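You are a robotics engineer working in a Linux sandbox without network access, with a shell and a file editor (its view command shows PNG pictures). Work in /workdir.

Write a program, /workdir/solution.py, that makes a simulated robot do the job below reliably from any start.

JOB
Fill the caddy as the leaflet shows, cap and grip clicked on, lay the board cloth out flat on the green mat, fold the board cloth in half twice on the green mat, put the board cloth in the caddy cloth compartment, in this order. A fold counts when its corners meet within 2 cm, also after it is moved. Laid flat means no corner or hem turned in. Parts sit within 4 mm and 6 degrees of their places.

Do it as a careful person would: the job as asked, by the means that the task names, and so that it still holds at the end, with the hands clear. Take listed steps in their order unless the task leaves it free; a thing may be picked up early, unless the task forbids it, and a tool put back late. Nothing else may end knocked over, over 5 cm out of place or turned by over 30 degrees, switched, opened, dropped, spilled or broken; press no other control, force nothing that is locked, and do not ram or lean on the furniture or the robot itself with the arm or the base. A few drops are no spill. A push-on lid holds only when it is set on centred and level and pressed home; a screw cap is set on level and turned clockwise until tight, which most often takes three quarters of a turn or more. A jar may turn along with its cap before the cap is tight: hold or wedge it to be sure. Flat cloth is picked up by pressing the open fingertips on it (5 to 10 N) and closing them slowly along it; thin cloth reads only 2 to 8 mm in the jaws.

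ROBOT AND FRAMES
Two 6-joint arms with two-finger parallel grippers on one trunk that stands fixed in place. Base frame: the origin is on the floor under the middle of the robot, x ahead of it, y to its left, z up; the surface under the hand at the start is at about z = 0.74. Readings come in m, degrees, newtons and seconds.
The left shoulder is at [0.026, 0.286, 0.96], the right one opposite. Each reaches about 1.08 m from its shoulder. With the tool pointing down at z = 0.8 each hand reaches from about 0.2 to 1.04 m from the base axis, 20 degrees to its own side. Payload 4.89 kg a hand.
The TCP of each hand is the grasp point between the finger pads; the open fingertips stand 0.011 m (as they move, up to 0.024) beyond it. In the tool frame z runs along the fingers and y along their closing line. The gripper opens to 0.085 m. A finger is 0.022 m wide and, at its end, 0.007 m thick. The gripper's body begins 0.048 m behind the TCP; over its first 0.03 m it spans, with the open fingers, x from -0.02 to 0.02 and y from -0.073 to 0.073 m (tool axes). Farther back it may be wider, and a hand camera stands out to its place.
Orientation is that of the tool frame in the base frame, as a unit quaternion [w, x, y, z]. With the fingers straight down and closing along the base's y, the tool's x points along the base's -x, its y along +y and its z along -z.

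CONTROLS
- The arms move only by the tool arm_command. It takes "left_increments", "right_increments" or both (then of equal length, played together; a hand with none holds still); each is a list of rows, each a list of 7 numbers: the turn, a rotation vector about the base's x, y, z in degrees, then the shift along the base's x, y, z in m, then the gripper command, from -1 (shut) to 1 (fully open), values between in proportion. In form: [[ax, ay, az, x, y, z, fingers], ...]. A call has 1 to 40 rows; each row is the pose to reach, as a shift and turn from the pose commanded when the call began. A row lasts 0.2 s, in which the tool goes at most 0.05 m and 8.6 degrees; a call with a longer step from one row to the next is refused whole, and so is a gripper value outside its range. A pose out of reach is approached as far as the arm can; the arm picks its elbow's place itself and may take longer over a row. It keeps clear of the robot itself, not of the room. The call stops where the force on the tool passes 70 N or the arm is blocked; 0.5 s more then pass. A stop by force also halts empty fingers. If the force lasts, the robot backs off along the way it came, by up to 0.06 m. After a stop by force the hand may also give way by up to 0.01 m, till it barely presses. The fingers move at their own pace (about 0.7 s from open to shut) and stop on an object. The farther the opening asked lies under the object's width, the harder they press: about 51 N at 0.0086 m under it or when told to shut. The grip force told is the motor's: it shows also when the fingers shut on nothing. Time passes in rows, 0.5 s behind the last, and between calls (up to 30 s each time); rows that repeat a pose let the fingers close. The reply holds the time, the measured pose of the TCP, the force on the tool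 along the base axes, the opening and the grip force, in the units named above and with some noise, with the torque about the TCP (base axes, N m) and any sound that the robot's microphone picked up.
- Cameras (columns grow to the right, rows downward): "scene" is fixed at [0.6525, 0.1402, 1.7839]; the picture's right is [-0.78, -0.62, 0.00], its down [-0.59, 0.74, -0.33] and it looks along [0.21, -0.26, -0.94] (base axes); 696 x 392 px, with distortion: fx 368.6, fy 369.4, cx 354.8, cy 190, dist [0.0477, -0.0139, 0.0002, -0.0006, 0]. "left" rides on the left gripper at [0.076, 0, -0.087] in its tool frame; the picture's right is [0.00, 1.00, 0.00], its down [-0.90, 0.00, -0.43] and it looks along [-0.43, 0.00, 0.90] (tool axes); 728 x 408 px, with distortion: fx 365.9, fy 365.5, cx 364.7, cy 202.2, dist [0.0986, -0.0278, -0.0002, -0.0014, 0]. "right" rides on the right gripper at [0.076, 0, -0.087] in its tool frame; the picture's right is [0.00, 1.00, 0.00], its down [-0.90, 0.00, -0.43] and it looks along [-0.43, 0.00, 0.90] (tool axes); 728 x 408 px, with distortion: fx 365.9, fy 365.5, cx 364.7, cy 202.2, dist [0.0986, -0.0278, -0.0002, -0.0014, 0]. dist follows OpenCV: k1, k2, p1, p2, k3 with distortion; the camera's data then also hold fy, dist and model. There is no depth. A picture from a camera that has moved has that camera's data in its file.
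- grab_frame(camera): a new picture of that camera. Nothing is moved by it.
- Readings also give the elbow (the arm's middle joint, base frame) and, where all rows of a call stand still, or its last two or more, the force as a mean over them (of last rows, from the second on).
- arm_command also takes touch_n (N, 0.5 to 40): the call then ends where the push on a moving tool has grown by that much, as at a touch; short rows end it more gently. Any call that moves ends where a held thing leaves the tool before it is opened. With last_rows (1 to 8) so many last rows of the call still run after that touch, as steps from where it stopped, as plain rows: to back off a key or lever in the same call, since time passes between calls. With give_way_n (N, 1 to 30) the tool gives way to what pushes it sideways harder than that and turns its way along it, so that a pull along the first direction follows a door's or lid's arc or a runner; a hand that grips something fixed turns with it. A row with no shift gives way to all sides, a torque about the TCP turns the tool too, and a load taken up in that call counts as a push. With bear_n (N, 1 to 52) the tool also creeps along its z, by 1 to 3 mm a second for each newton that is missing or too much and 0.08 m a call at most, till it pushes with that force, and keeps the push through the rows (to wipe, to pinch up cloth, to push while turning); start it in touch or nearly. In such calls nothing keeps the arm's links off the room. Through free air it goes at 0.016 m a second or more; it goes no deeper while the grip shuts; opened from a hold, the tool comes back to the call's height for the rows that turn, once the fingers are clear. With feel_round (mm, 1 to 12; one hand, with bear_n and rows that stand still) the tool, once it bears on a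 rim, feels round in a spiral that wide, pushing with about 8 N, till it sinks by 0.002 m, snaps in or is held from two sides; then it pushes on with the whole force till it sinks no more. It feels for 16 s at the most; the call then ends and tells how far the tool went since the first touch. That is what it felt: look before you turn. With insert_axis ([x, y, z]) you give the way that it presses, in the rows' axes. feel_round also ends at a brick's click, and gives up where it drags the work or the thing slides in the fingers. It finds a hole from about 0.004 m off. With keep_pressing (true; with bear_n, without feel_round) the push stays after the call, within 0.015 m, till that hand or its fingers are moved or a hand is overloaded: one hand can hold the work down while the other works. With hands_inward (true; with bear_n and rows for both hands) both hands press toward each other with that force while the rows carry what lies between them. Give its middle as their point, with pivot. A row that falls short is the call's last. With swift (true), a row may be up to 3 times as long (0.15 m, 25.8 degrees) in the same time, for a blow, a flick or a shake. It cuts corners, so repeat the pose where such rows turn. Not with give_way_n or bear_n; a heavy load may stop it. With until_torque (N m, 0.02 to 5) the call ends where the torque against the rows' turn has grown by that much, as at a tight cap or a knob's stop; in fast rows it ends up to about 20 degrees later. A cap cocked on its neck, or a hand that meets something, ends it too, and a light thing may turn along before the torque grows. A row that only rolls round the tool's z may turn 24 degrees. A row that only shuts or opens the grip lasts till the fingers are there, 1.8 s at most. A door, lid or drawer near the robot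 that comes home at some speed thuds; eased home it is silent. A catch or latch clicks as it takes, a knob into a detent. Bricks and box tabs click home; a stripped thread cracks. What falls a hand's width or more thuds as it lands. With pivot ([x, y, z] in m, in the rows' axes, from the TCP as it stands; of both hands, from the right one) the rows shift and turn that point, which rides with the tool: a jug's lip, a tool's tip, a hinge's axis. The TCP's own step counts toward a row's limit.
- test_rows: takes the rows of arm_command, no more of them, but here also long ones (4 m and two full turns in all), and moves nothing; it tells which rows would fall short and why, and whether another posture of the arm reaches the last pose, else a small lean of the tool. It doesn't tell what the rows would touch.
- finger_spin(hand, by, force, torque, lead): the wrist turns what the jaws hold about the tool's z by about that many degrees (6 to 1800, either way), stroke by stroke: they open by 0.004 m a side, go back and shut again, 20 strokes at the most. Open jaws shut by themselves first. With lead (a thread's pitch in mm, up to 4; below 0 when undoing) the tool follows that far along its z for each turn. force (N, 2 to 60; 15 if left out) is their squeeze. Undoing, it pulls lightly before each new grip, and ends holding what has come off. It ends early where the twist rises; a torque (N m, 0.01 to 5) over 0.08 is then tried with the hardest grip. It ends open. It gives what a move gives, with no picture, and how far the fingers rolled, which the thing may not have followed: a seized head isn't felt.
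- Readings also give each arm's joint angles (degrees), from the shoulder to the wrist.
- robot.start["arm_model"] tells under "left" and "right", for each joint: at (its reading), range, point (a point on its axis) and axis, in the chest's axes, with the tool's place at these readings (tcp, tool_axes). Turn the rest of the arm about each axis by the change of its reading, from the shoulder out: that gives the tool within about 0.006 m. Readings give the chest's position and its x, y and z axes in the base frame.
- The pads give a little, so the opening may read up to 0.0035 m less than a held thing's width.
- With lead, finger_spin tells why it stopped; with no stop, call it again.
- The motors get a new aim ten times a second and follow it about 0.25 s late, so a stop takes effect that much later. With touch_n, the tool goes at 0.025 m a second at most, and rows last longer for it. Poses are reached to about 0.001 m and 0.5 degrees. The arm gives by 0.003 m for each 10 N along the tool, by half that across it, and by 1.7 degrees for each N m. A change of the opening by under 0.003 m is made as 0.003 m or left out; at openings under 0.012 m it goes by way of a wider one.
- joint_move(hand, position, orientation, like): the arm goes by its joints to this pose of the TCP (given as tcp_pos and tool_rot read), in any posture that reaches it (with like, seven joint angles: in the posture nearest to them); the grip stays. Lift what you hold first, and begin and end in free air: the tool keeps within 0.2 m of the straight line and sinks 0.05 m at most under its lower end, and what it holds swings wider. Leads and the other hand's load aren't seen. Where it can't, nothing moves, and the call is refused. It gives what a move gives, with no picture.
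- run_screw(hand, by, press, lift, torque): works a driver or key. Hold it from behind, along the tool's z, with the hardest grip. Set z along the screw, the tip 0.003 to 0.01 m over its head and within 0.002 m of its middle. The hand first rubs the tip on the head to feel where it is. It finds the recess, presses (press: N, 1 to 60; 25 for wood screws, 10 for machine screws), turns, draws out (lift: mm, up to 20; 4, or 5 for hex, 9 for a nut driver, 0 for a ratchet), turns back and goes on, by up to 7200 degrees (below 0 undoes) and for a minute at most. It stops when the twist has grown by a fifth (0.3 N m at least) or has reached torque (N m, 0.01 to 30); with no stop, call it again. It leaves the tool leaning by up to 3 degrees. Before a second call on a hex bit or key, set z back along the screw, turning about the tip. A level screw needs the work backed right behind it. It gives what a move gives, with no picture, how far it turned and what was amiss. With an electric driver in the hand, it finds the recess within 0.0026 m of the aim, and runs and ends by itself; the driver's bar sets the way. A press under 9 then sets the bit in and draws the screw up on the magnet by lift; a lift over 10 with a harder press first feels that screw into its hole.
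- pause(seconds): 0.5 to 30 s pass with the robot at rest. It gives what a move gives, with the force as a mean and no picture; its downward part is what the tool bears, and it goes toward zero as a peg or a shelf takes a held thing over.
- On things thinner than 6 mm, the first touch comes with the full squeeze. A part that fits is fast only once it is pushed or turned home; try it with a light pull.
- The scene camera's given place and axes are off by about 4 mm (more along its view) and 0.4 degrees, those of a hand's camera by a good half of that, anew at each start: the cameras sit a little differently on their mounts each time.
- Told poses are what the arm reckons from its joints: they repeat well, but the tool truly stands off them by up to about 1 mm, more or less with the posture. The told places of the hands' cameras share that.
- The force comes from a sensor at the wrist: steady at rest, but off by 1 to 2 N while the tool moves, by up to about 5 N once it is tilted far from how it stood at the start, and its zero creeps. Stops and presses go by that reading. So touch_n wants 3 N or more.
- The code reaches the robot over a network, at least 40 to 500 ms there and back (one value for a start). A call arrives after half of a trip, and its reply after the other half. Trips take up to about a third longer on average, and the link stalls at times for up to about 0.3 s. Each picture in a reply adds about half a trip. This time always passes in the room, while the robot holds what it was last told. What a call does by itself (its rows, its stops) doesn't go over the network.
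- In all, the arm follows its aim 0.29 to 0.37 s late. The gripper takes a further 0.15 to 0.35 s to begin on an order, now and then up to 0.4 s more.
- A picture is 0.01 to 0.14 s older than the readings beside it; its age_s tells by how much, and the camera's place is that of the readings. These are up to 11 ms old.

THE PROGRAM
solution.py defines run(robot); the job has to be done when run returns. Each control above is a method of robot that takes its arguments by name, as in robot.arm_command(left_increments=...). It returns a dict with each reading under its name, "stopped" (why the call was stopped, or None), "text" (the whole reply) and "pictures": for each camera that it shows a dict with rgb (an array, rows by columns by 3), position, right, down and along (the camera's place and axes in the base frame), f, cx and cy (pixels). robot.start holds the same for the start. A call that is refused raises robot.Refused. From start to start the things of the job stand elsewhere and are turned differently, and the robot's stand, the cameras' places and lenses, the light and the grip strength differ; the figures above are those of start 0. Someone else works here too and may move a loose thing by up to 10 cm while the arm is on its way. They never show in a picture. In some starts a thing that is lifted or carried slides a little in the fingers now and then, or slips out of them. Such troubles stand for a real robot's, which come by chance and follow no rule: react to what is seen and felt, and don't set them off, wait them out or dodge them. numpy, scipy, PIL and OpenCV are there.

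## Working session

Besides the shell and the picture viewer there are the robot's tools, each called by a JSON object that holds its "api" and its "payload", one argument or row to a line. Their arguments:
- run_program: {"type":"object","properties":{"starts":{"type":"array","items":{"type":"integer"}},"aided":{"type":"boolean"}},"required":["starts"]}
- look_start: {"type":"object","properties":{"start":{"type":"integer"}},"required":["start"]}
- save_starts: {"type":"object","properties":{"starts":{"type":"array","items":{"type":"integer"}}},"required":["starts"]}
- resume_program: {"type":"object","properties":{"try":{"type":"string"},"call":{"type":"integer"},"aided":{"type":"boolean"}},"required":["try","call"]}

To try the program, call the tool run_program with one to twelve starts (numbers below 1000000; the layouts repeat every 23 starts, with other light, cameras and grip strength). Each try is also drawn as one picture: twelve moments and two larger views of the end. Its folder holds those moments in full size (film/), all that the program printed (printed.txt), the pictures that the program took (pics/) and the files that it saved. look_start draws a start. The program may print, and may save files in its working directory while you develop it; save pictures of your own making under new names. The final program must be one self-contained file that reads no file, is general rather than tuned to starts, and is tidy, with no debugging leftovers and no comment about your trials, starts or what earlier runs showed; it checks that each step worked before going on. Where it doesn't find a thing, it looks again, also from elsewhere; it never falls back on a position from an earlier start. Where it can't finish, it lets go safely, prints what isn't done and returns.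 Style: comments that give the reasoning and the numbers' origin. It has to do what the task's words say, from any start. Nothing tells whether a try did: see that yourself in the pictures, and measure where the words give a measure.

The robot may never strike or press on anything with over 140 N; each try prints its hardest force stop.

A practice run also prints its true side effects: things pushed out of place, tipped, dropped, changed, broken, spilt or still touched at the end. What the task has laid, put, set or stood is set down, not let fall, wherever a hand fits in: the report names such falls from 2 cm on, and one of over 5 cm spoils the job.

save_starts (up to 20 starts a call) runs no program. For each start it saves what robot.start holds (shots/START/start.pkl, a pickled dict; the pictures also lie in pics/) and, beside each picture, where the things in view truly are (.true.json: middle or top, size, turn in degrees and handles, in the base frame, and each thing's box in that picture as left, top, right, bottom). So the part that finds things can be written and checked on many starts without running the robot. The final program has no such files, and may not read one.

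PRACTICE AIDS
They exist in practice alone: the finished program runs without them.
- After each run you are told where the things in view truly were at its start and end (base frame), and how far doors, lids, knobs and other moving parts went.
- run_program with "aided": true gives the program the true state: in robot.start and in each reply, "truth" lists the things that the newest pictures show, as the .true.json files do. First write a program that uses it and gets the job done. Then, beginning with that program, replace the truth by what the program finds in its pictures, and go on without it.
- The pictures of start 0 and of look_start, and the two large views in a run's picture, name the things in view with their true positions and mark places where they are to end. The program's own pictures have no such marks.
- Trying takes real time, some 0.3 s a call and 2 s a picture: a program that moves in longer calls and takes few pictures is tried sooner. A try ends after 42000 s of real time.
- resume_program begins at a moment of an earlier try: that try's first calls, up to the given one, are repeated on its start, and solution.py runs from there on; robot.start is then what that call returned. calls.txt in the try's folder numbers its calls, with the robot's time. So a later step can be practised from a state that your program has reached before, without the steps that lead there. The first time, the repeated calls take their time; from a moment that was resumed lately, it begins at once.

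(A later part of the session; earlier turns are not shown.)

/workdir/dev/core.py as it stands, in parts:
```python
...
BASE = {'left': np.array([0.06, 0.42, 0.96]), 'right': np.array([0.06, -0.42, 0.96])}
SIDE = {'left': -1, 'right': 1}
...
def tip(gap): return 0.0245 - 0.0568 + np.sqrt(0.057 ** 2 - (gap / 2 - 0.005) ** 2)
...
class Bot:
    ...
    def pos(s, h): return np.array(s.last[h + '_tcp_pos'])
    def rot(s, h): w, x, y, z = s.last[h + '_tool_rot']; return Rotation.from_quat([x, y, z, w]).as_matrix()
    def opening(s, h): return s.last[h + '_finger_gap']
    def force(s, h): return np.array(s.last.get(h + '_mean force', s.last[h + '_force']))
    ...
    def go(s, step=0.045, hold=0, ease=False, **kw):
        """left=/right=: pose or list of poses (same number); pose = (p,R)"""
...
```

{"api": "run_program", "payload": {
  "starts": [9,32,8,5,7],
  "aided": true
}}

```text
start 9: the program ran to its end; ended at 72 s after 21 calls; force stops 0; side effects: none; picture: runs/009_start9/film.png
truly, at the start (base frame, m): kit caddy middle [0.881, -0.304, 0.758], turned -89.0 degrees; kit pen middle [0.945, -0.528, 0.812], turned -90.0 degrees; kit pen middle [0.945, -0.436, 0.812], turned -90.0 degrees; kit pen middle [0.945, -0.574, 0.812], turned -90.0 degrees; kit pen middle [0.945, -0.482, 0.812], turned -90.0 degrees; cleaner bottle middle [0.956, -0.623, 0.798], turned 35.0 degrees; eraser pad middle [0.653, -0.49, 0.751], turned -156.0 degrees; spray cap middle [1.027, -0.49, 0.755], turned 69.0 degrees; eraser grip middle [0.789, -0.506, 0.751], turned -138.0 degrees; board cloth middle [0.882, 0.263, 0.758], its own corners [[0.772, 0.229, 0.742], [0.879, 0.228, 0.741], [0.927, 0.386, 0.745], [0.921, 0.161, 0.743]], 30% lying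 open; green mat top [0.835, 0.008, 0.742], turned -90.0 degrees; caddy cloth compartment top [0.829, -0.305, 0.744], turned -89.0 degrees
truly, at the end (base frame, m): kit caddy middle [0.881, -0.304, 0.758], turned -89.0 degrees; kit pen middle [0.945, -0.528, 0.812], turned -90.0 degrees; kit pen middle [0.945, -0.436, 0.812], turned -90.0 degrees; kit pen middle [0.945, -0.574, 0.812], turned -90.0 degrees; kit pen middle [0.945, -0.482, 0.812], turned -90.0 degrees; cleaner bottle middle [0.956, -0.623, 0.798], turned 35.0 degrees; eraser pad middle [0.653, -0.49, 0.751], turned -156.0 degrees; spray cap middle [1.027, -0.49, 0.755], turned 69.0 degrees; eraser grip middle [0.789, -0.506, 0.751], turned -138.0 degrees; board cloth middle [0.8, 0.009, 0.75], its own corners [[0.937, -0.101, 0.743], [0.944, 0.098, 0.743], [0.667, 0.127, 0.754], [0.675, -0.115, 0.752]], 65% lying open; green mat top [0.835, 0.008, 0.742], turned -90.0 degrees; caddy cloth compartment top [0.829, -0.305, 0.744], turned -89.0 degrees
   heap area 0.0268 open 0.3 top 0.798 sides [0.164 0.107 0.165 0.225]
pinched left [0.9404 0.3538 0.7647] pitch 0.0 0.004 [-1.21 -0.07  7.19] 24.0
dev -45
pinched right [0.9122 0.1806 0.7654] pitch 45.0 0.002 [-1.63 -4.82  6.85] 35.7
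var 0
stretch 0.21439999999999998 [ 0.  -0.1  0.6] [-0.1  0.   0.4] 0.0044 0.002
  cloth hang [[0.767, -0.114, 0.821], [0.79, 0.142, 0.844], [0.736, 0.124, 1.087], [0.748, -0.105, 1.079]] 0.15 1.096 sides [0.259 0.258 0.25  0.229]
  cloth low [[0.937, -0.101, 0.743], [0.944, 0.098, 0.743], [0.672, 0.131, 0.765], [0.681, -0.108, 0.759]] 0.62 0.777 sides [0.257 0.199 0.275 0.239]
   laid area 0.0561 open 0.65 top 0.777 sides [0.263 0.199 0.279 0.242]

start 32: the program ran to its end; ended at 63 s after 24 calls; force stops 0; side effects: none; picture: runs/009_start32/film.png
truly, at the start (base frame, m): kit caddy middle [0.881, -0.304, 0.758], turned -89.0 degrees; kit pen middle [0.945, -0.528, 0.812], turned -90.0 degrees; kit pen middle [0.945, -0.436, 0.812], turned -90.0 degrees; kit pen middle [0.945, -0.574, 0.812], turned -90.0 degrees; kit pen middle [0.945, -0.482, 0.812], turned -90.0 degrees; cleaner bottle middle [0.956, -0.623, 0.798], turned 35.0 degrees; eraser pad middle [0.653, -0.49, 0.751], turned -156.0 degrees; spray cap middle [1.027, -0.49, 0.755], turned 69.0 degrees; eraser grip middle [0.789, -0.506, 0.751], turned -138.0 degrees; board cloth middle [0.882, 0.263, 0.758], its own corners [[0.772, 0.229, 0.742], [0.879, 0.228, 0.741], [0.927, 0.386, 0.745], [0.921, 0.161, 0.743]], 30% lying open; green mat top [0.835, 0.008, 0.742], turned -90.0 degrees; caddy cloth compartment top [0.829, -0.305, 0.744], turned -89.0 degrees
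truly, at the end (base frame, m): kit caddy middle [0.881, -0.304, 0.758], turned -89.0 degrees; kit pen middle [0.945, -0.528, 0.812], turned -90.0 degrees; kit pen middle [0.945, -0.436, 0.812], turned -90.0 degrees; kit pen middle [0.945, -0.574, 0.812], turned -90.0 degrees; kit pen middle [0.945, -0.482, 0.812], turned -90.0 degrees; cleaner bottle middle [0.956, -0.623, 0.798], turned 35.0 degrees; eraser pad middle [0.653, -0.49, 0.751], turned -156.0 degrees; spray cap middle [1.027, -0.49, 0.755], turned 69.0 degrees; eraser grip middle [0.789, -0.506, 0.751], turned -138.0 degrees; board cloth middle [0.787, -0.001, 0.754], its own corners [[0.881, -0.135, 0.744], [0.914, 0.092, 0.743], [0.669, 0.14, 0.748], [0.703, -0.126, 0.773]], 59% lying open; green mat top [0.835, 0.008, 0.742], turned -90.0 degrees; caddy cloth compartment top [0.829, -0.305, 0.744], turned -89.0 degrees
   heap area 0.0274 open 0.3 top 0.798 sides [0.164 0.107 0.165 0.225]
pinched left [0.9384 0.3564 0.7656] pitch 0.0 0.0028 [-0.96 -0.83  7.34] 19.4
dev -45
pinched right [0.9105 0.1815 0.7647] pitch 45.0 0.0024 [ 1.35 -1.07  7.16] 29.1
var 1
stretch 0.2239 [ 0.1 -2.8 -0.7] [ 0.4  2.3 -0.1] 0.0028 0.0024
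  cloth hang [[0.759, -0.128, 0.837], [0.745, 0.112, 0.848], [0.739, 0.138, 1.071], [0.749, -0.11, 1.086]] 0.11 1.103 sides [0.25  0.241 0.225 0.249]
  cloth low [[0.881, -0.135, 0.744], [0.914, 0.092, 0.743], [0.676, 0.147, 0.751], [0.682, -0.113, 0.761]] 0.54 0.794 sides [0.201 0.229 0.244 0.26 ]
   laid area 0.0523 open 0.59 top 0.79 sides [0.181 0.229 0.25  0.269]

start 8: the program ran to its end; ended at 81 s after 26 calls; force stops 0; side effects: none; picture: runs/009_start8/film.png
truly, at the start (base frame, m): kit caddy middle [0.857, -0.108, 0.76], turned -107.0 degrees; kit pen middle [0.945, -0.478, 0.812], turned -90.0 degrees; kit pen middle [0.945, -0.386, 0.812], turned -90.0 degrees; kit pen middle [0.945, -0.524, 0.812], turned -90.0 degrees; kit pen middle [0.945, -0.432, 0.812], turned -90.0 degrees; cleaner bottle middle [1.132, -0.404, 0.798], turned -61.0 degrees; eraser pad middle [0.755, -0.52, 0.751], turned 29.0 degrees; spray cap middle [1.059, -0.447, 0.755], turned 28.0 degrees; eraser grip middle [0.825, -0.339, 0.751], turned -177.0 degrees; board cloth middle [0.848, 0.242, 0.762], its own corners [[0.76, 0.172, 0.743], [0.847, 0.232, 0.742], [0.898, 0.363, 0.741], [0.854, 0.18, 0.743]], 25% lying open; green mat top [0.835, 0.058, 0.742], turned -90.0 degrees; caddy cloth compartment top [0.807, -0.093, 0.746], turned -107.0 degrees
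truly, at the end (base frame, m): kit caddy middle [0.771, -0.286, 0.758], turned -107.0 degrees; kit pen middle [0.945, -0.478, 0.812], turned -90.0 degrees; kit pen middle [0.945, -0.386, 0.812], turned -90.0 degrees; kit pen middle [0.945, -0.524, 0.812], turned -90.0 degrees; kit pen middle [0.945, -0.432, 0.812], turned -90.0 degrees; cleaner bottle middle [1.132, -0.404, 0.798], turned -61.0 degrees; eraser pad middle [0.755, -0.52, 0.751], turned 29.0 degrees; spray cap middle [1.059, -0.447, 0.755], turned 28.0 degrees; eraser grip middle [0.788, -0.425, 0.751], turned 164.0 degrees; board cloth middle [0.805, 0.054, 0.754], its own corners [[0.9, -0.088, 0.76], [0.944, 0.149, 0.746], [0.677, 0.179, 0.756], [0.694, -0.049, 0.745]], 57% lying open; green mat top [0.835, 0.058, 0.742], turned -90.0 degrees; caddy cloth compartment top [0.721, -0.271, 0.744], turned -107.0 degrees
wall 0.0041 [-0.46  0.11  0.31]
slid [-0.9  0.7 -0.5] [0.3, -0.12, 0.26]
   heap area 0.0229 open 0.25 top 0.801 sides [0.094 0.106 0.141 0.188]
pinched left [0.9084 0.3294 0.7658] pitch 0.0 0.0027 [-0.46 -0.47  6.97] 39.9
dev 0
pinched right [0.8662 0.1945 0.7693] pitch 35.0 0.002 [2.04 0.11 7.13] 50.6
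var 0
stretch 0.18130000000000002 [-0.1 -0.9 -0.4] [ 0.4  1.  -0.4] 0.0027 0.002
  cloth hang [[0.777, -0.052, 0.865], [0.805, 0.158, 0.841], [0.735, 0.164, 1.09], [0.738, -0.039, 1.083]] 0.16 1.098 sides [0.222 0.213 0.259 0.203]
  cloth low [[0.899, -0.088, 0.761], [0.944, 0.149, 0.746], [0.672, 0.172, 0.768], [0.672, -0.046, 0.761]] 0.55 0.779 sides [0.231 0.242 0.274 0.218]
   laid area 0.0487 open 0.57 top 0.784 sides [0.21  0.241 0.269 0.229]

start 5: the program ran to its end; ended at 84 s after 26 calls; force stops 0; side effects: none; picture: runs/009_start5/film.png
truly, at the start (base frame, m): kit caddy middle [0.852, -0.216, 0.759], turned 103.0 degrees; kit pen middle [0.945, -0.528, 0.812], turned -90.0 degrees; kit pen middle [0.945, -0.436, 0.812], turned -90.0 degrees; kit pen middle [0.945, -0.574, 0.812], turned -90.0 degrees; kit pen middle [0.945, -0.482, 0.812], turned -90.0 degrees; cleaner bottle middle [0.652, -0.519, 0.798], turned 86.0 degrees; eraser pad middle [0.814, -0.468, 0.751], turned 1.0 degrees; spray cap middle [0.998, -0.539, 0.755], turned -129.0 degrees; eraser grip middle [0.866, -0.66, 0.751], turned -68.0 degrees; board cloth middle [0.836, 0.192, 0.763], its own corners [[0.731, 0.125, 0.745], [0.826, 0.184, 0.741], [0.894, 0.309, 0.743], [0.846, 0.125, 0.743]], 22% lying open; green mat top [0.835, 0.008, 0.742], turned -90.0 degrees; caddy cloth compartment top [0.903, -0.204, 0.746], turned 103.0 degrees
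truly, at the end (base frame, m): kit caddy middle [0.772, -0.329, 0.758], turned 103.0 degrees; kit pen middle [0.945, -0.528, 0.812], turned -90.0 degrees; kit pen middle [0.945, -0.436, 0.812], turned -90.0 degrees; kit pen middle [0.945, -0.574, 0.812], turned -90.0 degrees; kit pen middle [0.945, -0.482, 0.812], turned -90.0 degrees; cleaner bottle middle [0.652, -0.519, 0.798], turned 86.0 degrees; eraser pad middle [0.816, -0.474, 0.751], turned 4.0 degrees; spray cap middle [0.998, -0.539, 0.755], turned -129.0 degrees; eraser grip middle [0.866, -0.66, 0.751], turned -68.0 degrees; board cloth middle [0.804, 0.018, 0.75], its own corners [[0.914, -0.125, 0.743], [0.913, 0.114, 0.743], [0.657, 0.113, 0.743], [0.702, -0.126, 0.748]], 62% lying open; green mat top [0.835, 0.008, 0.742], turned -90.0 degrees; caddy cloth compartment top [0.823, -0.317, 0.744], turned 103.0 degrees
wall 0.004 [-0.05 -0.4   0.73]
slid [0.8 1.2 0.2] [0.0, -0.19, -0.1]
   heap area 0.0210 open 0.22 top 0.809 sides [0.115 0.112 0.142 0.19 ]
pinched left [0.9014 0.2748 0.7648] pitch 0.0 0.0023 [-0.74 -0.41  7.09] 35.7
dev 0
pinched right [0.8552 0.143  0.7683] pitch 20.0 0.002 [-2.99 -0.7   7.12] 54.2
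var 0
stretch 0.1997 [ 0.2 -1.9 -0.5] [-0.4  1.8  0.5] 0.0023 0.002
  cloth hang [[0.789, -0.113, 0.878], [0.727, 0.05, 0.858], [0.733, 0.118, 1.07], [0.743, -0.1, 1.081]] 0.17 1.108 sides [0.209 0.176 0.223 0.219]
  cloth low [[0.914, -0.125, 0.743], [0.913, 0.115, 0.743], [0.665, 0.129, 0.748], [0.675, -0.107, 0.756]] 0.58 0.786 sides [0.24  0.24  0.248 0.236]
   laid area 0.0551 open 0.62 top 0.783 sides [0.212 0.239 0.256 0.243]

start 7: the program ran to its end; ended at 94 s after 29 calls; force stops 0; side effects: none; picture: runs/009_start7/film.png
truly, at the start (base frame, m): kit caddy middle [0.852, -0.168, 0.758], turned 89.0 degrees; kit pen middle [0.945, -0.428, 0.812], turned -90.0 degrees; kit pen middle [0.945, -0.336, 0.812], turned -90.0 degrees; kit pen middle [0.945, -0.474, 0.812], turned -90.0 degrees; kit pen middle [0.945, -0.382, 0.812], turned -90.0 degrees; cleaner bottle middle [0.76, -0.556, 0.798], turned 147.0 degrees; eraser pad middle [0.667, -0.383, 0.751], turned -44.0 degrees; spray cap middle [0.872, -0.501, 0.755], turned 79.0 degrees; eraser grip middle [0.817, -0.414, 0.751], turned -89.0 degrees; board cloth middle [0.788, 0.344, 0.759], its own corners [[0.676, 0.307, 0.741], [0.779, 0.323, 0.741], [0.885, 0.449, 0.741], [0.791, 0.267, 0.744]], 26% lying open; green mat top [0.835, 0.108, 0.742], turned -90.0 degrees; caddy cloth compartment top [0.904, -0.169, 0.744], turned 89.0 degrees
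truly, at the end (base frame, m): kit caddy middle [0.772, -0.2, 0.758], turned 89.0 degrees; kit pen middle [0.945, -0.428, 0.812], turned -90.0 degrees; kit pen middle [0.945, -0.336, 0.812], turned -90.0 degrees; kit pen middle [0.945, -0.474, 0.812], turned -90.0 degrees; kit pen middle [0.945, -0.382, 0.812], turned -90.0 degrees; cleaner bottle middle [0.76, -0.556, 0.798], turned 147.0 degrees; eraser pad middle [0.667, -0.383, 0.751], turned -44.0 degrees; spray cap middle [0.872, -0.501, 0.755], turned 79.0 degrees; eraser grip middle [0.817, -0.414, 0.751], turned -89.0 degrees; board cloth middle [0.803, 0.11, 0.753], its own corners [[0.918, -0.006, 0.743], [0.921, 0.222, 0.749], [0.674, 0.238, 0.756], [0.67, -0.006, 0.75]], 62% lying open; green mat top [0.835, 0.108, 0.742], turned -90.0 degrees; caddy cloth compartment top [0.824, -0.201, 0.744], turned 89.0 degrees
wall 0.004 [-0.18  0.36  0.64]
slid [1.1 0.8 0.2] [-0.09, -0.51, -0.17]
   heap area 0.0230 open 0.26 top 0.797 sides [0.122 0.104 0.165 0.205]
pinched left [0.8866 0.4108 0.7658] pitch 0.0 0.0025 [-0.14  0.11  7.19] 39.6
dev 0
pinched right [0.8057 0.2796 0.7679] pitch 35.0 0.0015 [ 1.2  -1.13  7.01] 54.8
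var 1
stretch 0.20400000000000001 [ 0.3 -1.6 -0.9] [0.3 1.6 0.3] 0.0025 0.0015
  cloth hang [[0.733, -0.004, 0.81], [0.738, 0.218, 0.843], [0.736, 0.229, 1.09], [0.746, 0.0, 1.092]] 0.12 1.092 sides [0.282 0.224 0.247 0.229]
  cloth low [[0.919, -0.006, 0.743], [0.92, 0.222, 0.749], [0.674, 0.235, 0.768], [0.678, -0.003, 0.767]] 0.6 0.785 sides [0.242 0.228 0.247 0.238]
   laid area 0.0526 open 0.62 top 0.784 sides [0.248 0.228 0.248 0.244]
```

```bash
cd /workdir; cat dev/core.py; cat dev/cl.py; cat dev/e6.py; cat dev/tile.py; ls runs/009_start9
```

```text
import numpy as np, cv2, pickle, json, time
from scipy.spatial.transform import Rotation
np.set_printoptions(precision=4,suppress=True,linewidth=150)
UP = np.array([0., 0., 1.])
DOWN = np.diag([-1., 1., -1.])
BASE = {'left': np.array([0.06, 0.42, 0.96]), 'right': np.array([0.06, -0.42, 0.96])}
SIDE = {'left': -1, 'right': 1}
def unit(v):
    v = np.asarray(v, float); return v / np.maximum(np.linalg.norm(v, axis=-1, keepdims=True), 1e-12)
def turn(rv): return Rotation.from_rotvec(rv, degrees=True).as_matrix()
def turn_of(R): return Rotation.from_matrix(R).as_rotvec(degrees=True)
def rz(a): return turn([0, 0, a])
def tool(spin=0., pitch=0., roll=0.):
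    return rz(spin) @ turn([0, -pitch, 0]) @ turn([roll, 0, 0]) @ DOWN
def at(xy, z): return np.array([xy[0], xy[1], z], float)
def bearing(v): return np.degrees(np.arctan2(v[1], v[0]))
def heading(a): return np.array([np.cos(np.radians(a)), np.sin(np.radians(a))])
def wrap(a, period=360): return (a + period / 2) % period - period / 2
def wrist(hand, p, z):
    w = p - 0.242 * z; d = w - BASE[hand]
    h = np.arctan2(d[..., 1], d[..., 0]) - SIDE[hand] * np.arcsin(0.134 / np.hypot(d[..., 0], d[..., 1]))
    n = np.stack([-np.sin(h), np.cos(h), 0 * h], -1)
    return w, n, unit(np.cross(z, n))
def posture(hand, p, R):
    z = R[..., 2]; w, n, u = wrist(hand, p, z)
    d = w - 0.1 * u - BASE[hand] - SIDE[hand] * 0.134 * n
    stretch = np.linalg.norm(d, axis=-1)
    roll = np.degrees(np.arctan2((np.cross(-u, R[..., 0]) * -z).sum(-1), (-u * R[..., 0]).sum(-1)))
    return stretch, roll
def rolled(hand, p, z, roll):
    u = wrist(hand, p, z)[2]; x = turn(-z * roll) @ -u
    return np.stack([x, np.cross(z, x), z], -1)
def tip(gap): return 0.0245 - 0.0568 + np.sqrt(0.057 ** 2 - (gap / 2 - 0.005) ** 2)
def project(p, X):
    d = np.asarray(X, float) - p['position']; z = d @ p['along']; x = d @ p['right'] / z; y = d @ p['down'] / z
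    k1, k2, p1, p2, k3 = p['dist']; r2 = x * x + y * y; k = 1 + r2 * (k1 + r2 * (k2 + r2 * k3))
    xd = x * k + 2 * p1 * x * y + p2 * (r2 + 2 * x * x); yd = y * k + p1 * (r2 + 2 * y * y) + 2 * p2 * x * y
    uv = np.stack([p['f'] * xd + p['cx'], p['fy'] * yd + p['cy']], -1)
    return np.where(((z <= 0) | (r2 > 2.2))[..., None], -1e4, uv)
def top(p, z, x0, x1, y0, y1, res):
    xs = np.arange(x1, x0, -res); ys = np.arange(y1, y0, -res)
    X = np.stack([*np.meshgrid(xs, ys, indexing='ij'), np.full((len(xs), len(ys)), z)], -1)
    uv = project(p, X).astype(np.float32)
    return cv2.remap(p['rgb'], uv[..., 0], uv[..., 1], cv2.INTER_CUBIC)
CAM = np.array([0.076, 0, -0.087]); ALONG = np.array([-0.43, 0, 0.903])
class Bot:
    def __init__(s, robot):
        s.r = robot; s.last = robot.start; s.P = {}; s.truth = robot.start.get('truth')
        s.gap = {h: (lambda g: 0 if g < 0.012 else g)(robot.start[h + '_finger_gap']) for h in BASE}
    def pos(s, h): return np.array(s.last[h + '_tcp_pos'])
    def rot(s, h): w, x, y, z = s.last[h + '_tool_rot']; return Rotation.from_quat([x, y, z, w]).as_matrix()
    def opening(s, h): return s.last[h + '_finger_gap']
    def force(s, h): return np.array(s.last.get(h + '_mean force', s.last[h + '_force']))
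    def send(s, poses, gaps=None, **kw):
        """poses: hand -> list of (p, R)"""
        n = len(next(iter(poses.values()))); k = 0
        while k < n:
            rows = {}
            for h, path in poses.items():
                p0, R0 = s.pos(h), s.rot(h); rows[h] = []
                for j, (p, R) in enumerate(path[k:k + 40]):
                    rv = turn_of(R @ R0.T)
                    if np.linalg.norm(rv) > 165: break
                    g = gaps[h][k + j] if gaps and h in gaps else s.gap[h]
                    rows[h].append([*map(float, rv), *map(float, p - p0), float(np.clip(g / 0.0425 - 1, -1, 1))])
            m = min(map(len, rows.values()))
            s.last = s.r.arm_command(**{h + '_increments': r[:m] for h, r in rows.items()}, **kw); k += m
            for l in s.last['text'].split('\n'):
                if 'force on the tool changed' in l: continue
                if 'reach' in l or 'sound' in l or 'heard' in l or 'stopped' in l or 'click' in l or 'went' in l: print('   !', s.last['time'], l[:250])
            if s.last['stopped'] or 'out of reach' in s.last['text']: break
        if gaps:
            for h in gaps: s.gap[h] = gaps[h][-1]
        return s.last
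    def go(s, step=0.045, hold=0, ease=False, **kw):
        """left=/right=: pose or list of poses (same number); pose = (p,R)"""
        way = {h: kw.pop(h) for h in BASE if h in kw}
        way = {h: [w] if isinstance(w, tuple) else list(w) for h, w in way.items()}
        poses = {h: [] for h in way}; cur = {h: (s.pos(h), s.rot(h)) for h in way}
        for i in range(len(next(iter(way.values())))):
            seg = {h: (cur[h], (np.array(way[h][i][0], float), cur[h][1] if way[h][i][1] is None else way[h][i][1])) for h in way}
            n = 1
            for h, (a, b) in seg.items():
                dr = abs(posture(h, *b)[1] - posture(h, *a)[1]); dz = np.degrees(np.arccos(np.clip(a[1][:, 2] @ b[1][:, 2], -1, 1)))
                n = max(n, np.linalg.norm(b[0] - a[0]) / step, (dr + dz) / 7.5 + np.linalg.norm(b[0] - a[0]) * 15)
            n = int(np.ceil(n * (1.5 if ease else 1)))
            for h, (a, b) in seg.items():
                r0, r1 = posture(h, *a)[1], posture(h, *b)[1]
                for t in np.arange(1, n + 1) / n:
                    if ease: t = t * t * (3 - 2 * t)
                    p = a[0] + t * (b[0] - a[0]); z = unit(a[1][:, 2] + t * (b[1][:, 2] - a[1][:, 2]))
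                    poses[h].append((p, rolled(h, p, z, r0 + t * (r1 - r0))))
                cur[h] = b
        for h in poses: poses[h] += [poses[h][-1]] * hold
        return s.send(poses, **kw)
    def grip(s, n=1, hold=0, **kw):
        g = {h: kw.pop(h) for h in BASE if h in kw}
        return s.send({h: [(s.pos(h), s.rot(h))] * (n + hold) for h in g}, {h: list(np.linspace(s.gap[h], g[h], n + 1)[1:]) + [g[h]] * hold for h in g}, **kw)
    def grab(s, c, name=None):
        r = s.r.grab_frame(camera=c); p = r['pictures'][c]; s.truth = r.get('truth')
        if name:
            name = '%02d_%s' % (len(s.P), name); s.P[name] = dict(p, truth=s.truth, state={k: v for k, v in s.last.items() if k.startswith(('left', 'right', 'time'))})
            cv2.imwrite('v_' + name + '.png', p['rgb'][:, :, ::-1]); pickle.dump(s.P[name], open('v_' + name + '.pkl', 'wb'))
        return p
    def thing(s, name): return [t for t in s.truth if t['name'] == name][0]
    def view(s, h, target, dist, spin=0, pitch=-25.5):
        R = tool(spin, pitch); return np.array(target) - dist * (R @ ALONG) - R @ CAM, R
def lean_for(h, p, spin, lim=0.808):
    best=None
    for sp in (spin, spin+180):
        for pitch in sorted(range(-45,46,5),key=abs):
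            R=tool(sp,pitch); st,roll=posture(h,p,R)
            if st<lim and abs(roll)<170:
                c=abs(pitch)+abs(roll)*0.05
                if best is None or c<best[0]: best=(c,R)
                break
    return best[1] if best else None
def pinch(b, pts, gap=0.05, Rs=None, n=3, bear=7, high=0.86):
    # pts: hand -> (xy, spin)
    Rs=Rs or {h:lean_for(h,at(q,0.79),sp) for h,(q,sp) in pts.items()}
    for h in pts: b.gap[h]=gap
    tcp=lambda h,z: at(pts[h][0],z)-tip(gap)*Rs[h][:,2]
    b.go(**{h:[(tcp(h,high),Rs[h]),(tcp(h,0.76),Rs[h])] for h in pts})
    for h in pts:
        b.go(**{h:(tcp(h,0.735),Rs[h])},touch_n=4)
        r=b.grip(**{h:0},n=n,hold=2,bear_n=bear,insert_axis=[0,0,-1])
        print('pinched',h,b.pos(h),'pitch',np.degrees(np.arccos(-Rs[h][2,2])).round(),b.opening(h),b.force(h),r['time'])
    return all(b.opening(h)>0.001 for h in pts)
def cloth(b,cam='scene',name=None):
    b.grab(cam,name); cl=b.thing('board cloth'); C=np.array(cl['own_corners'])
    print('  cloth',name,C.tolist(),cl['lies_open'],cl['top_z'],'sides',np.linalg.norm(C-np.roll(C,1,0),axis=1).round(3))
    return np.array(cl['centre']),C
def shove_caddy(b,y0):
    t=b.thing('kit caddy'); c=np.array(t['centre'][:2]); a=t['yaw']; M=rz(a)[:2,:2]
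    ext=abs(M[1,0])*0.105+abs(M[1,1])*0.156
    need=c[1]+ext-(y0-0.2)
    if need<=0: return
    opts=[(c+M@np.array(l),a+s) for l,s in [((0.1025,0.0),90),((-0.1025,0.0),90),((0,-0.1535),0)]]
    q,sp=min(opts,key=lambda o:np.linalg.norm(o[0]-BASE['right'][:2]))
    R=lean_for('right',at(q,0.8),sp); b.gap['right']=0.03
    b.go(right=[(at(q,0.95),R),(at(q,0.777),R)]); b.grip(right=0,hold=2); print('wall',b.opening('right'),b.force('right'))
    d=np.array([min(0,0.77-c[0]),-need,0])
    b.go(right=(b.pos('right')+d,None),step=0.02); print('slid',b.force('right'),b.last['right_wrist_torque'])
    b.grip(right=0.03); b.go(right=(b.pos('right')+[0,0,0.2],None))
def orange(rgb):
    f=cv2.GaussianBlur(rgb.astype(np.float32),(0,0),0.8); r,g,b=f[...,0],f[...,1],f[...,2]
    return ((r-g)>0.13*(r+g+b)+3)&(g>b)
class Top:
    def __init__(s,p,c,half=0.3,z=0.743,res=0.001):
        s.x1,s.y1,s.res=c[0]+half,c[1]+half,res
        s.rgb=top(p,z,c[0]-half,s.x1,c[1]-half,s.y1,res)
    def xy(s,cr): cr=np.asarray(cr,float); return np.stack([s.x1-cr[...,1]*s.res,s.y1-cr[...,0]*s.res],-1)
    def px(s,xy): xy=np.asarray(xy,float); return np.stack([(s.y1-xy[...,1])/s.res,(s.x1-xy[...,0])/s.res],-1)
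def outline(T):
    m=cv2.morphologyEx(orange(T.rgb).astype(np.uint8),cv2.MORPH_CLOSE,np.ones((3,3)))
    c=max(cv2.findContours(m,cv2.RETR_EXTERNAL,cv2.CHAIN_APPROX_NONE)[0],key=cv2.contourArea)
    T.mask=np.zeros_like(m); cv2.drawContours(T.mask,[c],-1,1,-1); T.area=T.mask.sum()*T.res**2
    P=T.xy(c[:,0]); P=(np.roll(P,1,0)+P+np.roll(P,-1,0))/3
    if np.sum(P[:,0]*np.roll(P[:,1],-1)-P[:,1]*np.roll(P[:,0],-1))<0: P=P[::-1]
    s=np.r_[0,np.cumsum(np.linalg.norm(np.roll(P,-1,0)-P,axis=1))]; t=np.arange(0,s[-1],0.001)
    P=np.vstack([P,P[:1]]); T.P=P=np.stack([np.interp(t,s,P[:,0]),np.interp(t,s,P[:,1])],1)
    a,b_=np.roll(P,22,0)-P,np.roll(P,-22,0)-P
    ang=np.degrees(np.arctan2(b_[:,0]*a[:,1]-b_[:,1]*a[:,0],(a*b_).sum(1)))%360
    out=[]
    for i in np.argsort(ang):
        if ang[i]>150: break
        if ang[i]>ang[np.arange(i-15,i+16)%len(P)].min(): continue
        u=unit(P[(i-28)%len(P)]-P[(i-5)%len(P)]); v=unit(P[(i+28)%len(P)]-P[(i+5)%len(P)])
        out.append(dict(p=P[i],i=i,angle=float(ang[i]),into=unit(unit(a[i])+unit(b_[i])),u=u,v=v))
    T.corners=out
    return T
def look_cloth(b,h,c,name,hgt=0.42):
    best=None
    for sp in range(-160,161,20):
        for pitch in (-25,-15,-5):
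            p,R=b.view(h,at(c,0.74),hgt,sp,pitch); st,roll=posture(h,p,R)
            if st<0.80 and abs(roll)<165:
                cost=(pitch+25)*3+abs(roll)*0.1
                if best is None or cost<best[0]: best=(cost,p,R)
    b.gap[h]=0.085
    b.go(**{h:[(at(b.pos(h),max(b.pos(h)[2],0.88)),None),best[1:]]},hold=1)
    p=b.grab(h,name); T=outline(Top(p,c))
    im=T.rgb[:,:,::-1].copy(); cl=b.thing('board cloth'); T.C=np.array(cl['own_corners'])
    for k,q in enumerate(T.px(T.C[:,:2])): cv2.circle(im,tuple(map(int,q)),3,(255,0,0),-1); cv2.putText(im,str(k),(int(q[0])+4,int(q[1])),0,0.5,(255,0,0),1)
    for k in T.corners: q=T.px(k['p']-0.02*k['into']); cv2.putText(im,'%d'%k['angle'],(int(q[0])-10,int(q[1])+4),0,0.45,(0,0,0),1)
    cv2.putText(im,'%s area %.4f open %.2f'%(name,T.area,cl['lies_open']),(5,585),0,0.6,(0,0,255),2)
    cv2.imwrite('t_%02d_%s.png'%(len(b.P)-1,name),im)
    print('  ',name,'area %.4f'%T.area,'open',cl['lies_open'],'top',cl['top_z'],'sides',np.linalg.norm(T.C-np.roll(T.C,1,0),axis=1).round(3))
    return T
PARK={'left':([0.55,0.55,1.02],tool()),'right':([0.55,-0.45,1.02],tool())}
def radial(h,p,lean):
    a=bearing((p-BASE[h])[:2])-SIDE[h]*8
    return tool(a,lean)
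def tips(p,R,gap=0.0): return (np.array(p)-tip(gap)*R[:,2],R)
def stretch_lay(b,y0,var):
    L,Rr='left','right'
    b.go(**{h:(b.pos(h)+[0,0,0.06],None) for h in BASE},step=0.03)
    w=np.linalg.norm(b.pos(L)-b.pos(Rr))
    sp={L:-45,Rr:45}
    b.go(**{h:([0.76,y0-SIDE[h]*min(w,0.2)/2,1.1],tool(sp[h]*0.5,10)) for h in BASE},step=0.035)
    b.go(**{h:(b.pos(h)+[0,-SIDE[h]*0.1,0],None) for h in BASE},touch_n=3)
    w=b.pos(L)[1]-b.pos(Rr)[1]; print('stretch',w,b.force(L),b.force(Rr),b.opening(L),b.opening(Rr)); w-=0.006
    cloth(b,'scene','hang')
    pose=lambda h,x,z,s,lean: tips([x,y0-SIDE[h]*w/2,z],tool(s,lean))
    b.go(**{h:[pose(h,0.975,1.05,SIDE[h]*15,45)] for h in BASE},step=0.03,hold=3,ease=True)
    b.go(**{h:[pose(h,0.965,0.98,SIDE[h]*15,45),pose(h,0.85,0.83,sp[h]*0.7,25),pose(h,0.74,0.76,sp[h],10),pose(h,0.69,0.748,sp[h],0)] for h in BASE},step=0.025,hold=1)
    cloth(b,'scene','low')
    if var==0:
        b.grip(left=0.05,right=0.05,n=3)
    else:
        for h in BASE:
            b.go(**{h:(b.pos(h)-[0,0,0.015],None)},touch_n=3)
            b.grip(**{h:0.05},n=3,bear_n=3)
    b.go(**{h:(b.pos(h)+[0,0,0.12],None) for h in BASE})
def run(robot):
    b=Bot(robot); t0=time.time()
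    y0=b.thing('green mat')['top'][1]
    cl=b.thing('board cloth'); c=np.array(cl['centre'])
    shove_caddy(b,y0)
    b.go(right=PARK['right'])
    T=look_cloth(b,'left',c,'heap',0.36)
    k=min(T.corners,key=lambda k:np.linalg.norm(k['p']-T.C[2,:2]))
    k2=min(T.corners,key=lambda k:np.linalg.norm(k['p']-T.C[3,:2]))
    # bring both within reach: left first
    pinch(b,{'left':(k['p']+0.03*k['into'],bearing(k['into']))},gap=0.045,Rs={'left':tool(np.clip(bearing(k['into']),-160,160))})
    q=k2['p']+0.03*k2['into']
    best=None
    for dev in (0,15,-15,30,-30,45,-45,60,-60,90):
        R=lean_for('right',at(q,0.80),bearing(k2['into'])+dev)
        if R is not None: break
    print('dev',dev)
    pinch(b,{'right':(q,0)},gap=0.045,Rs={'right':R})
    var=int(robot.start['pictures']['scene']['position'][0]*1e4)%2; print('var',var)
    stretch_lay(b,y0,var)
    b.go(right=PARK['right'])
    T=look_cloth(b,'left',[0.82,y0],'laid')
import sys, cv2, numpy as np, os
# tile.py out cols scale files...
out,cols,sc=sys.argv[1],int(sys.argv[2]),float(sys.argv[3])
ims=[]
for f in sys.argv[4:]:
    im=cv2.imread(f)
    if sc!=1: im=cv2.resize(im,None,fx=sc,fy=sc,interpolation=cv2.INTER_AREA if sc<1 else cv2.INTER_CUBIC)
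    cv2.putText(im,os.path.basename(f)[:-4],(3,14),0,0.5,(0,0,255),1); ims.append(im)
H=max(i.shape[0] for i in ims); W=max(i.shape[1] for i in ims)
ims=[cv2.copyMakeBorder(i,0,H-i.shape[0],0,W-i.shape[1],0) for i in ims]
while len(ims)%cols: ims.append(np.zeros_like(ims[0]))
cv2.imwrite(out,np.vstack([np.hstack(ims[j:j+cols]) for j in range(0,len(ims),cols)]))
calls.txt
film
film.png
pics
printed.txt
solution.py
t_00_heap.png
t_03_laid.png
v_00_heap.pkl
v_00_heap.png
v_01_hang.pkl
v_01_hang.png
v_02_low.pkl
v_02_low.png
v_03_laid.pkl
v_03_laid.png
```

```bash
cd /workdir; python3 dev/tile.py /tmp/a.png 5 0.55 runs/009_start{9,32,8,5,7}/t_00_heap.png runs/009_start{9,32,8,5,7}/t_03_laid.png; python3 dev/tile.py /tmp/b.png 2 1 runs/009_start{9,8}/v_01_hang.png runs/009_start{9,8}/v_02_low.png
```

```text
(no output)
```

View /tmp/a.png

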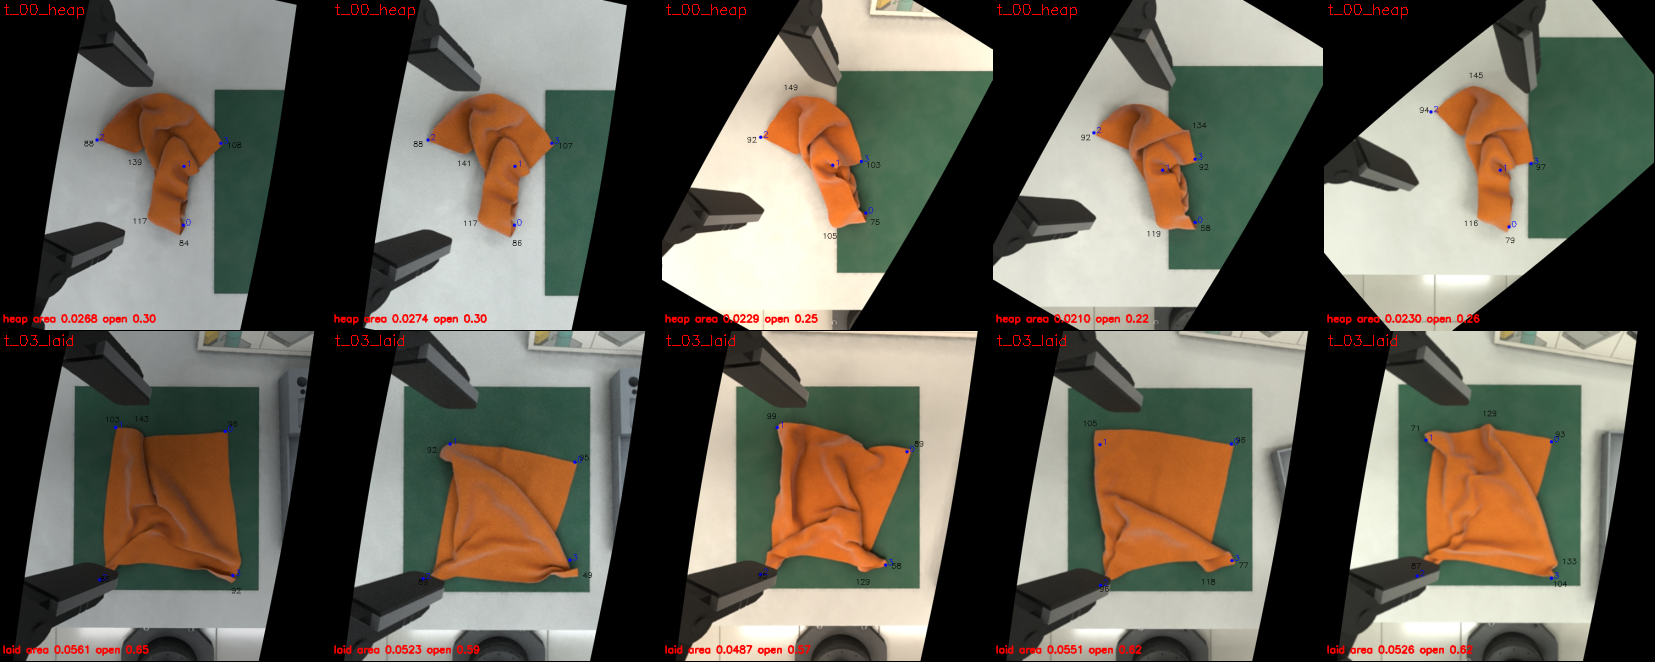

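View /tmp/b.png

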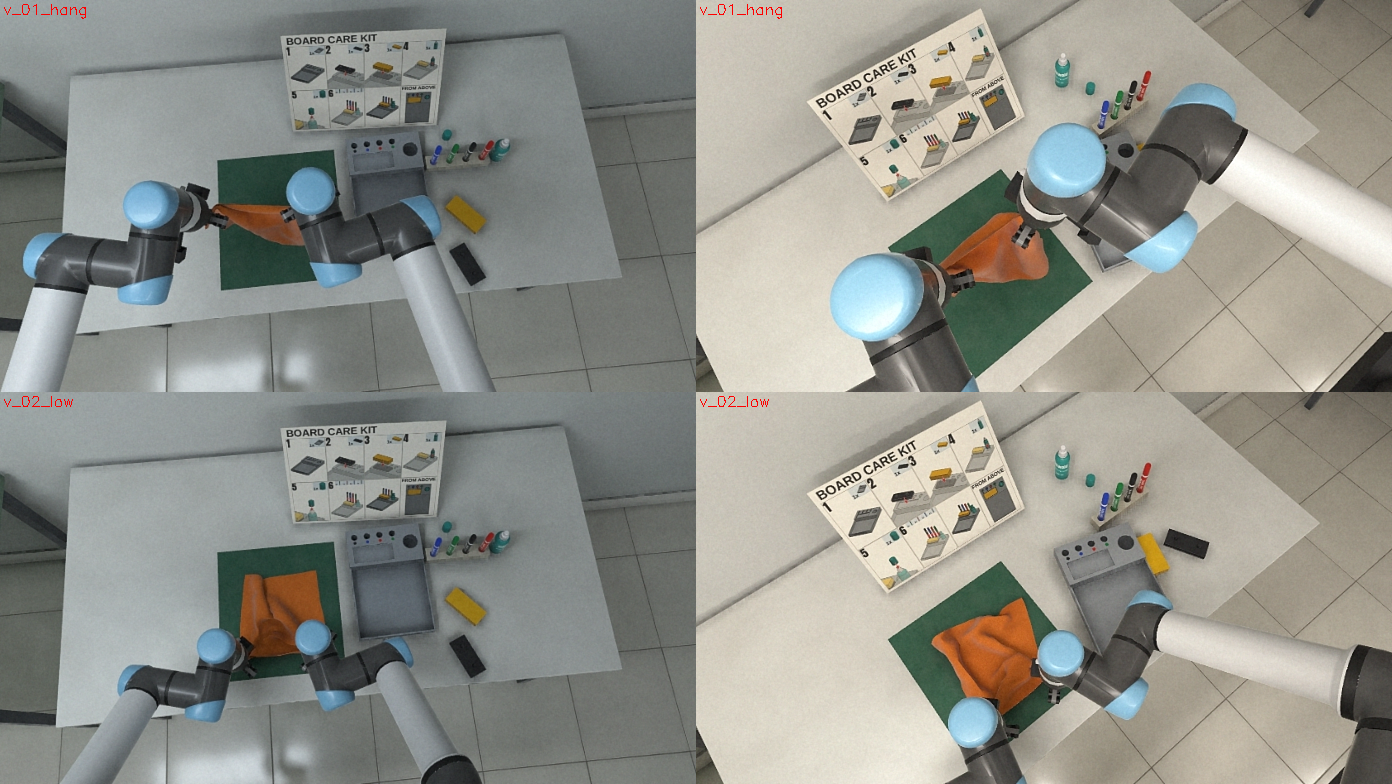

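```bash
cd /workdir; cat runs/009_start{9,32,8,5,7}/printed.txt | grep -E "var|stretch|low" | cut -c1-260; python3 - <<'E'
s=open('dev/e6.py').read()
s=s.replace("""    b.go(**{h:(b.pos(h)+[0,-SIDE[h]*0.1,0],None) for h in BASE},touch_n=3)
    w=b.pos(L)[1]-b.pos(Rr)[1]; print('stretch',w,b.force(L),b.force(Rr),b.opening(L),b.opening(Rr)); w-=0.006
""","""    b.go(**{h:(b.pos(h),None) for h in BASE},hold=2); f0=b.force(Rr)[1]-b.force(L)[1]; log=[]
    for k in range(14):
        b.go(**{h:(b.pos(h)+[0,-SIDE[h]*0.004,0],None) for h in BASE},hold=2)
        w=b.pos(L)[1]-b.pos(Rr)[1]; f=(b.force(Rr)[1]-b.force(L)[1]-f0)/2; log.append((round(w,3),round(f,1)))
        if f>6: break
    print('stretch',np.array(log).tolist(),b.opening(L),b.opening(Rr))
    w=np.linalg.norm((b.pos(L)+tip(0)*b.rot(L)[:,2])-(b.pos(Rr)+tip(0)*b.rot(Rr)[:,2]))-0.008
""")
open('dev/e7.py','w').write(s)
E
cat dev/core.py dev/cl.py dev/e7.py > solution.py
```

```text
var 0
stretch 0.21439999999999998 [ 0.  -0.1  0.6] [-0.1  0.   0.4] 0.0044 0.002
  cloth low [[0.937, -0.101, 0.743], [0.944, 0.098, 0.743], [0.672, 0.131, 0.765], [0.681, -0.108, 0.759]] 0.62 0.777 sides [0.257 0.199 0.275 0.239]
var 1
stretch 0.2239 [ 0.1 -2.8 -0.7] [ 0.4  2.3 -0.1] 0.0028 0.0024
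  cloth low [[0.881, -0.135, 0.744], [0.914, 0.092, 0.743], [0.676, 0.147, 0.751], [0.682, -0.113, 0.761]] 0.54 0.794 sides [0.201 0.229 0.244 0.26 ]
var 0
stretch 0.18130000000000002 [-0.1 -0.9 -0.4] [ 0.4  1.  -0.4] 0.0027 0.002
  cloth low [[0.899, -0.088, 0.761], [0.944, 0.149, 0.746], [0.672, 0.172, 0.768], [0.672, -0.046, 0.761]] 0.55 0.779 sides [0.231 0.242 0.274 0.218]
var 0
stretch 0.1997 [ 0.2 -1.9 -0.5] [-0.4  1.8  0.5] 0.0023 0.002
  cloth low [[0.914, -0.125, 0.743], [0.913, 0.115, 0.743], [0.665, 0.129, 0.748], [0.675, -0.107, 0.756]] 0.58 0.786 sides [0.24  0.24  0.248 0.236]
var 1
stretch 0.20400000000000001 [ 0.3 -1.6 -0.9] [0.3 1.6 0.3] 0.0025 0.0015
  cloth low [[0.919, -0.006, 0.743], [0.92, 0.222, 0.749], [0.674, 0.235, 0.768], [0.678, -0.003, 0.767]] 0.6 0.785 sides [0.242 0.228 0.247 0.238]
```

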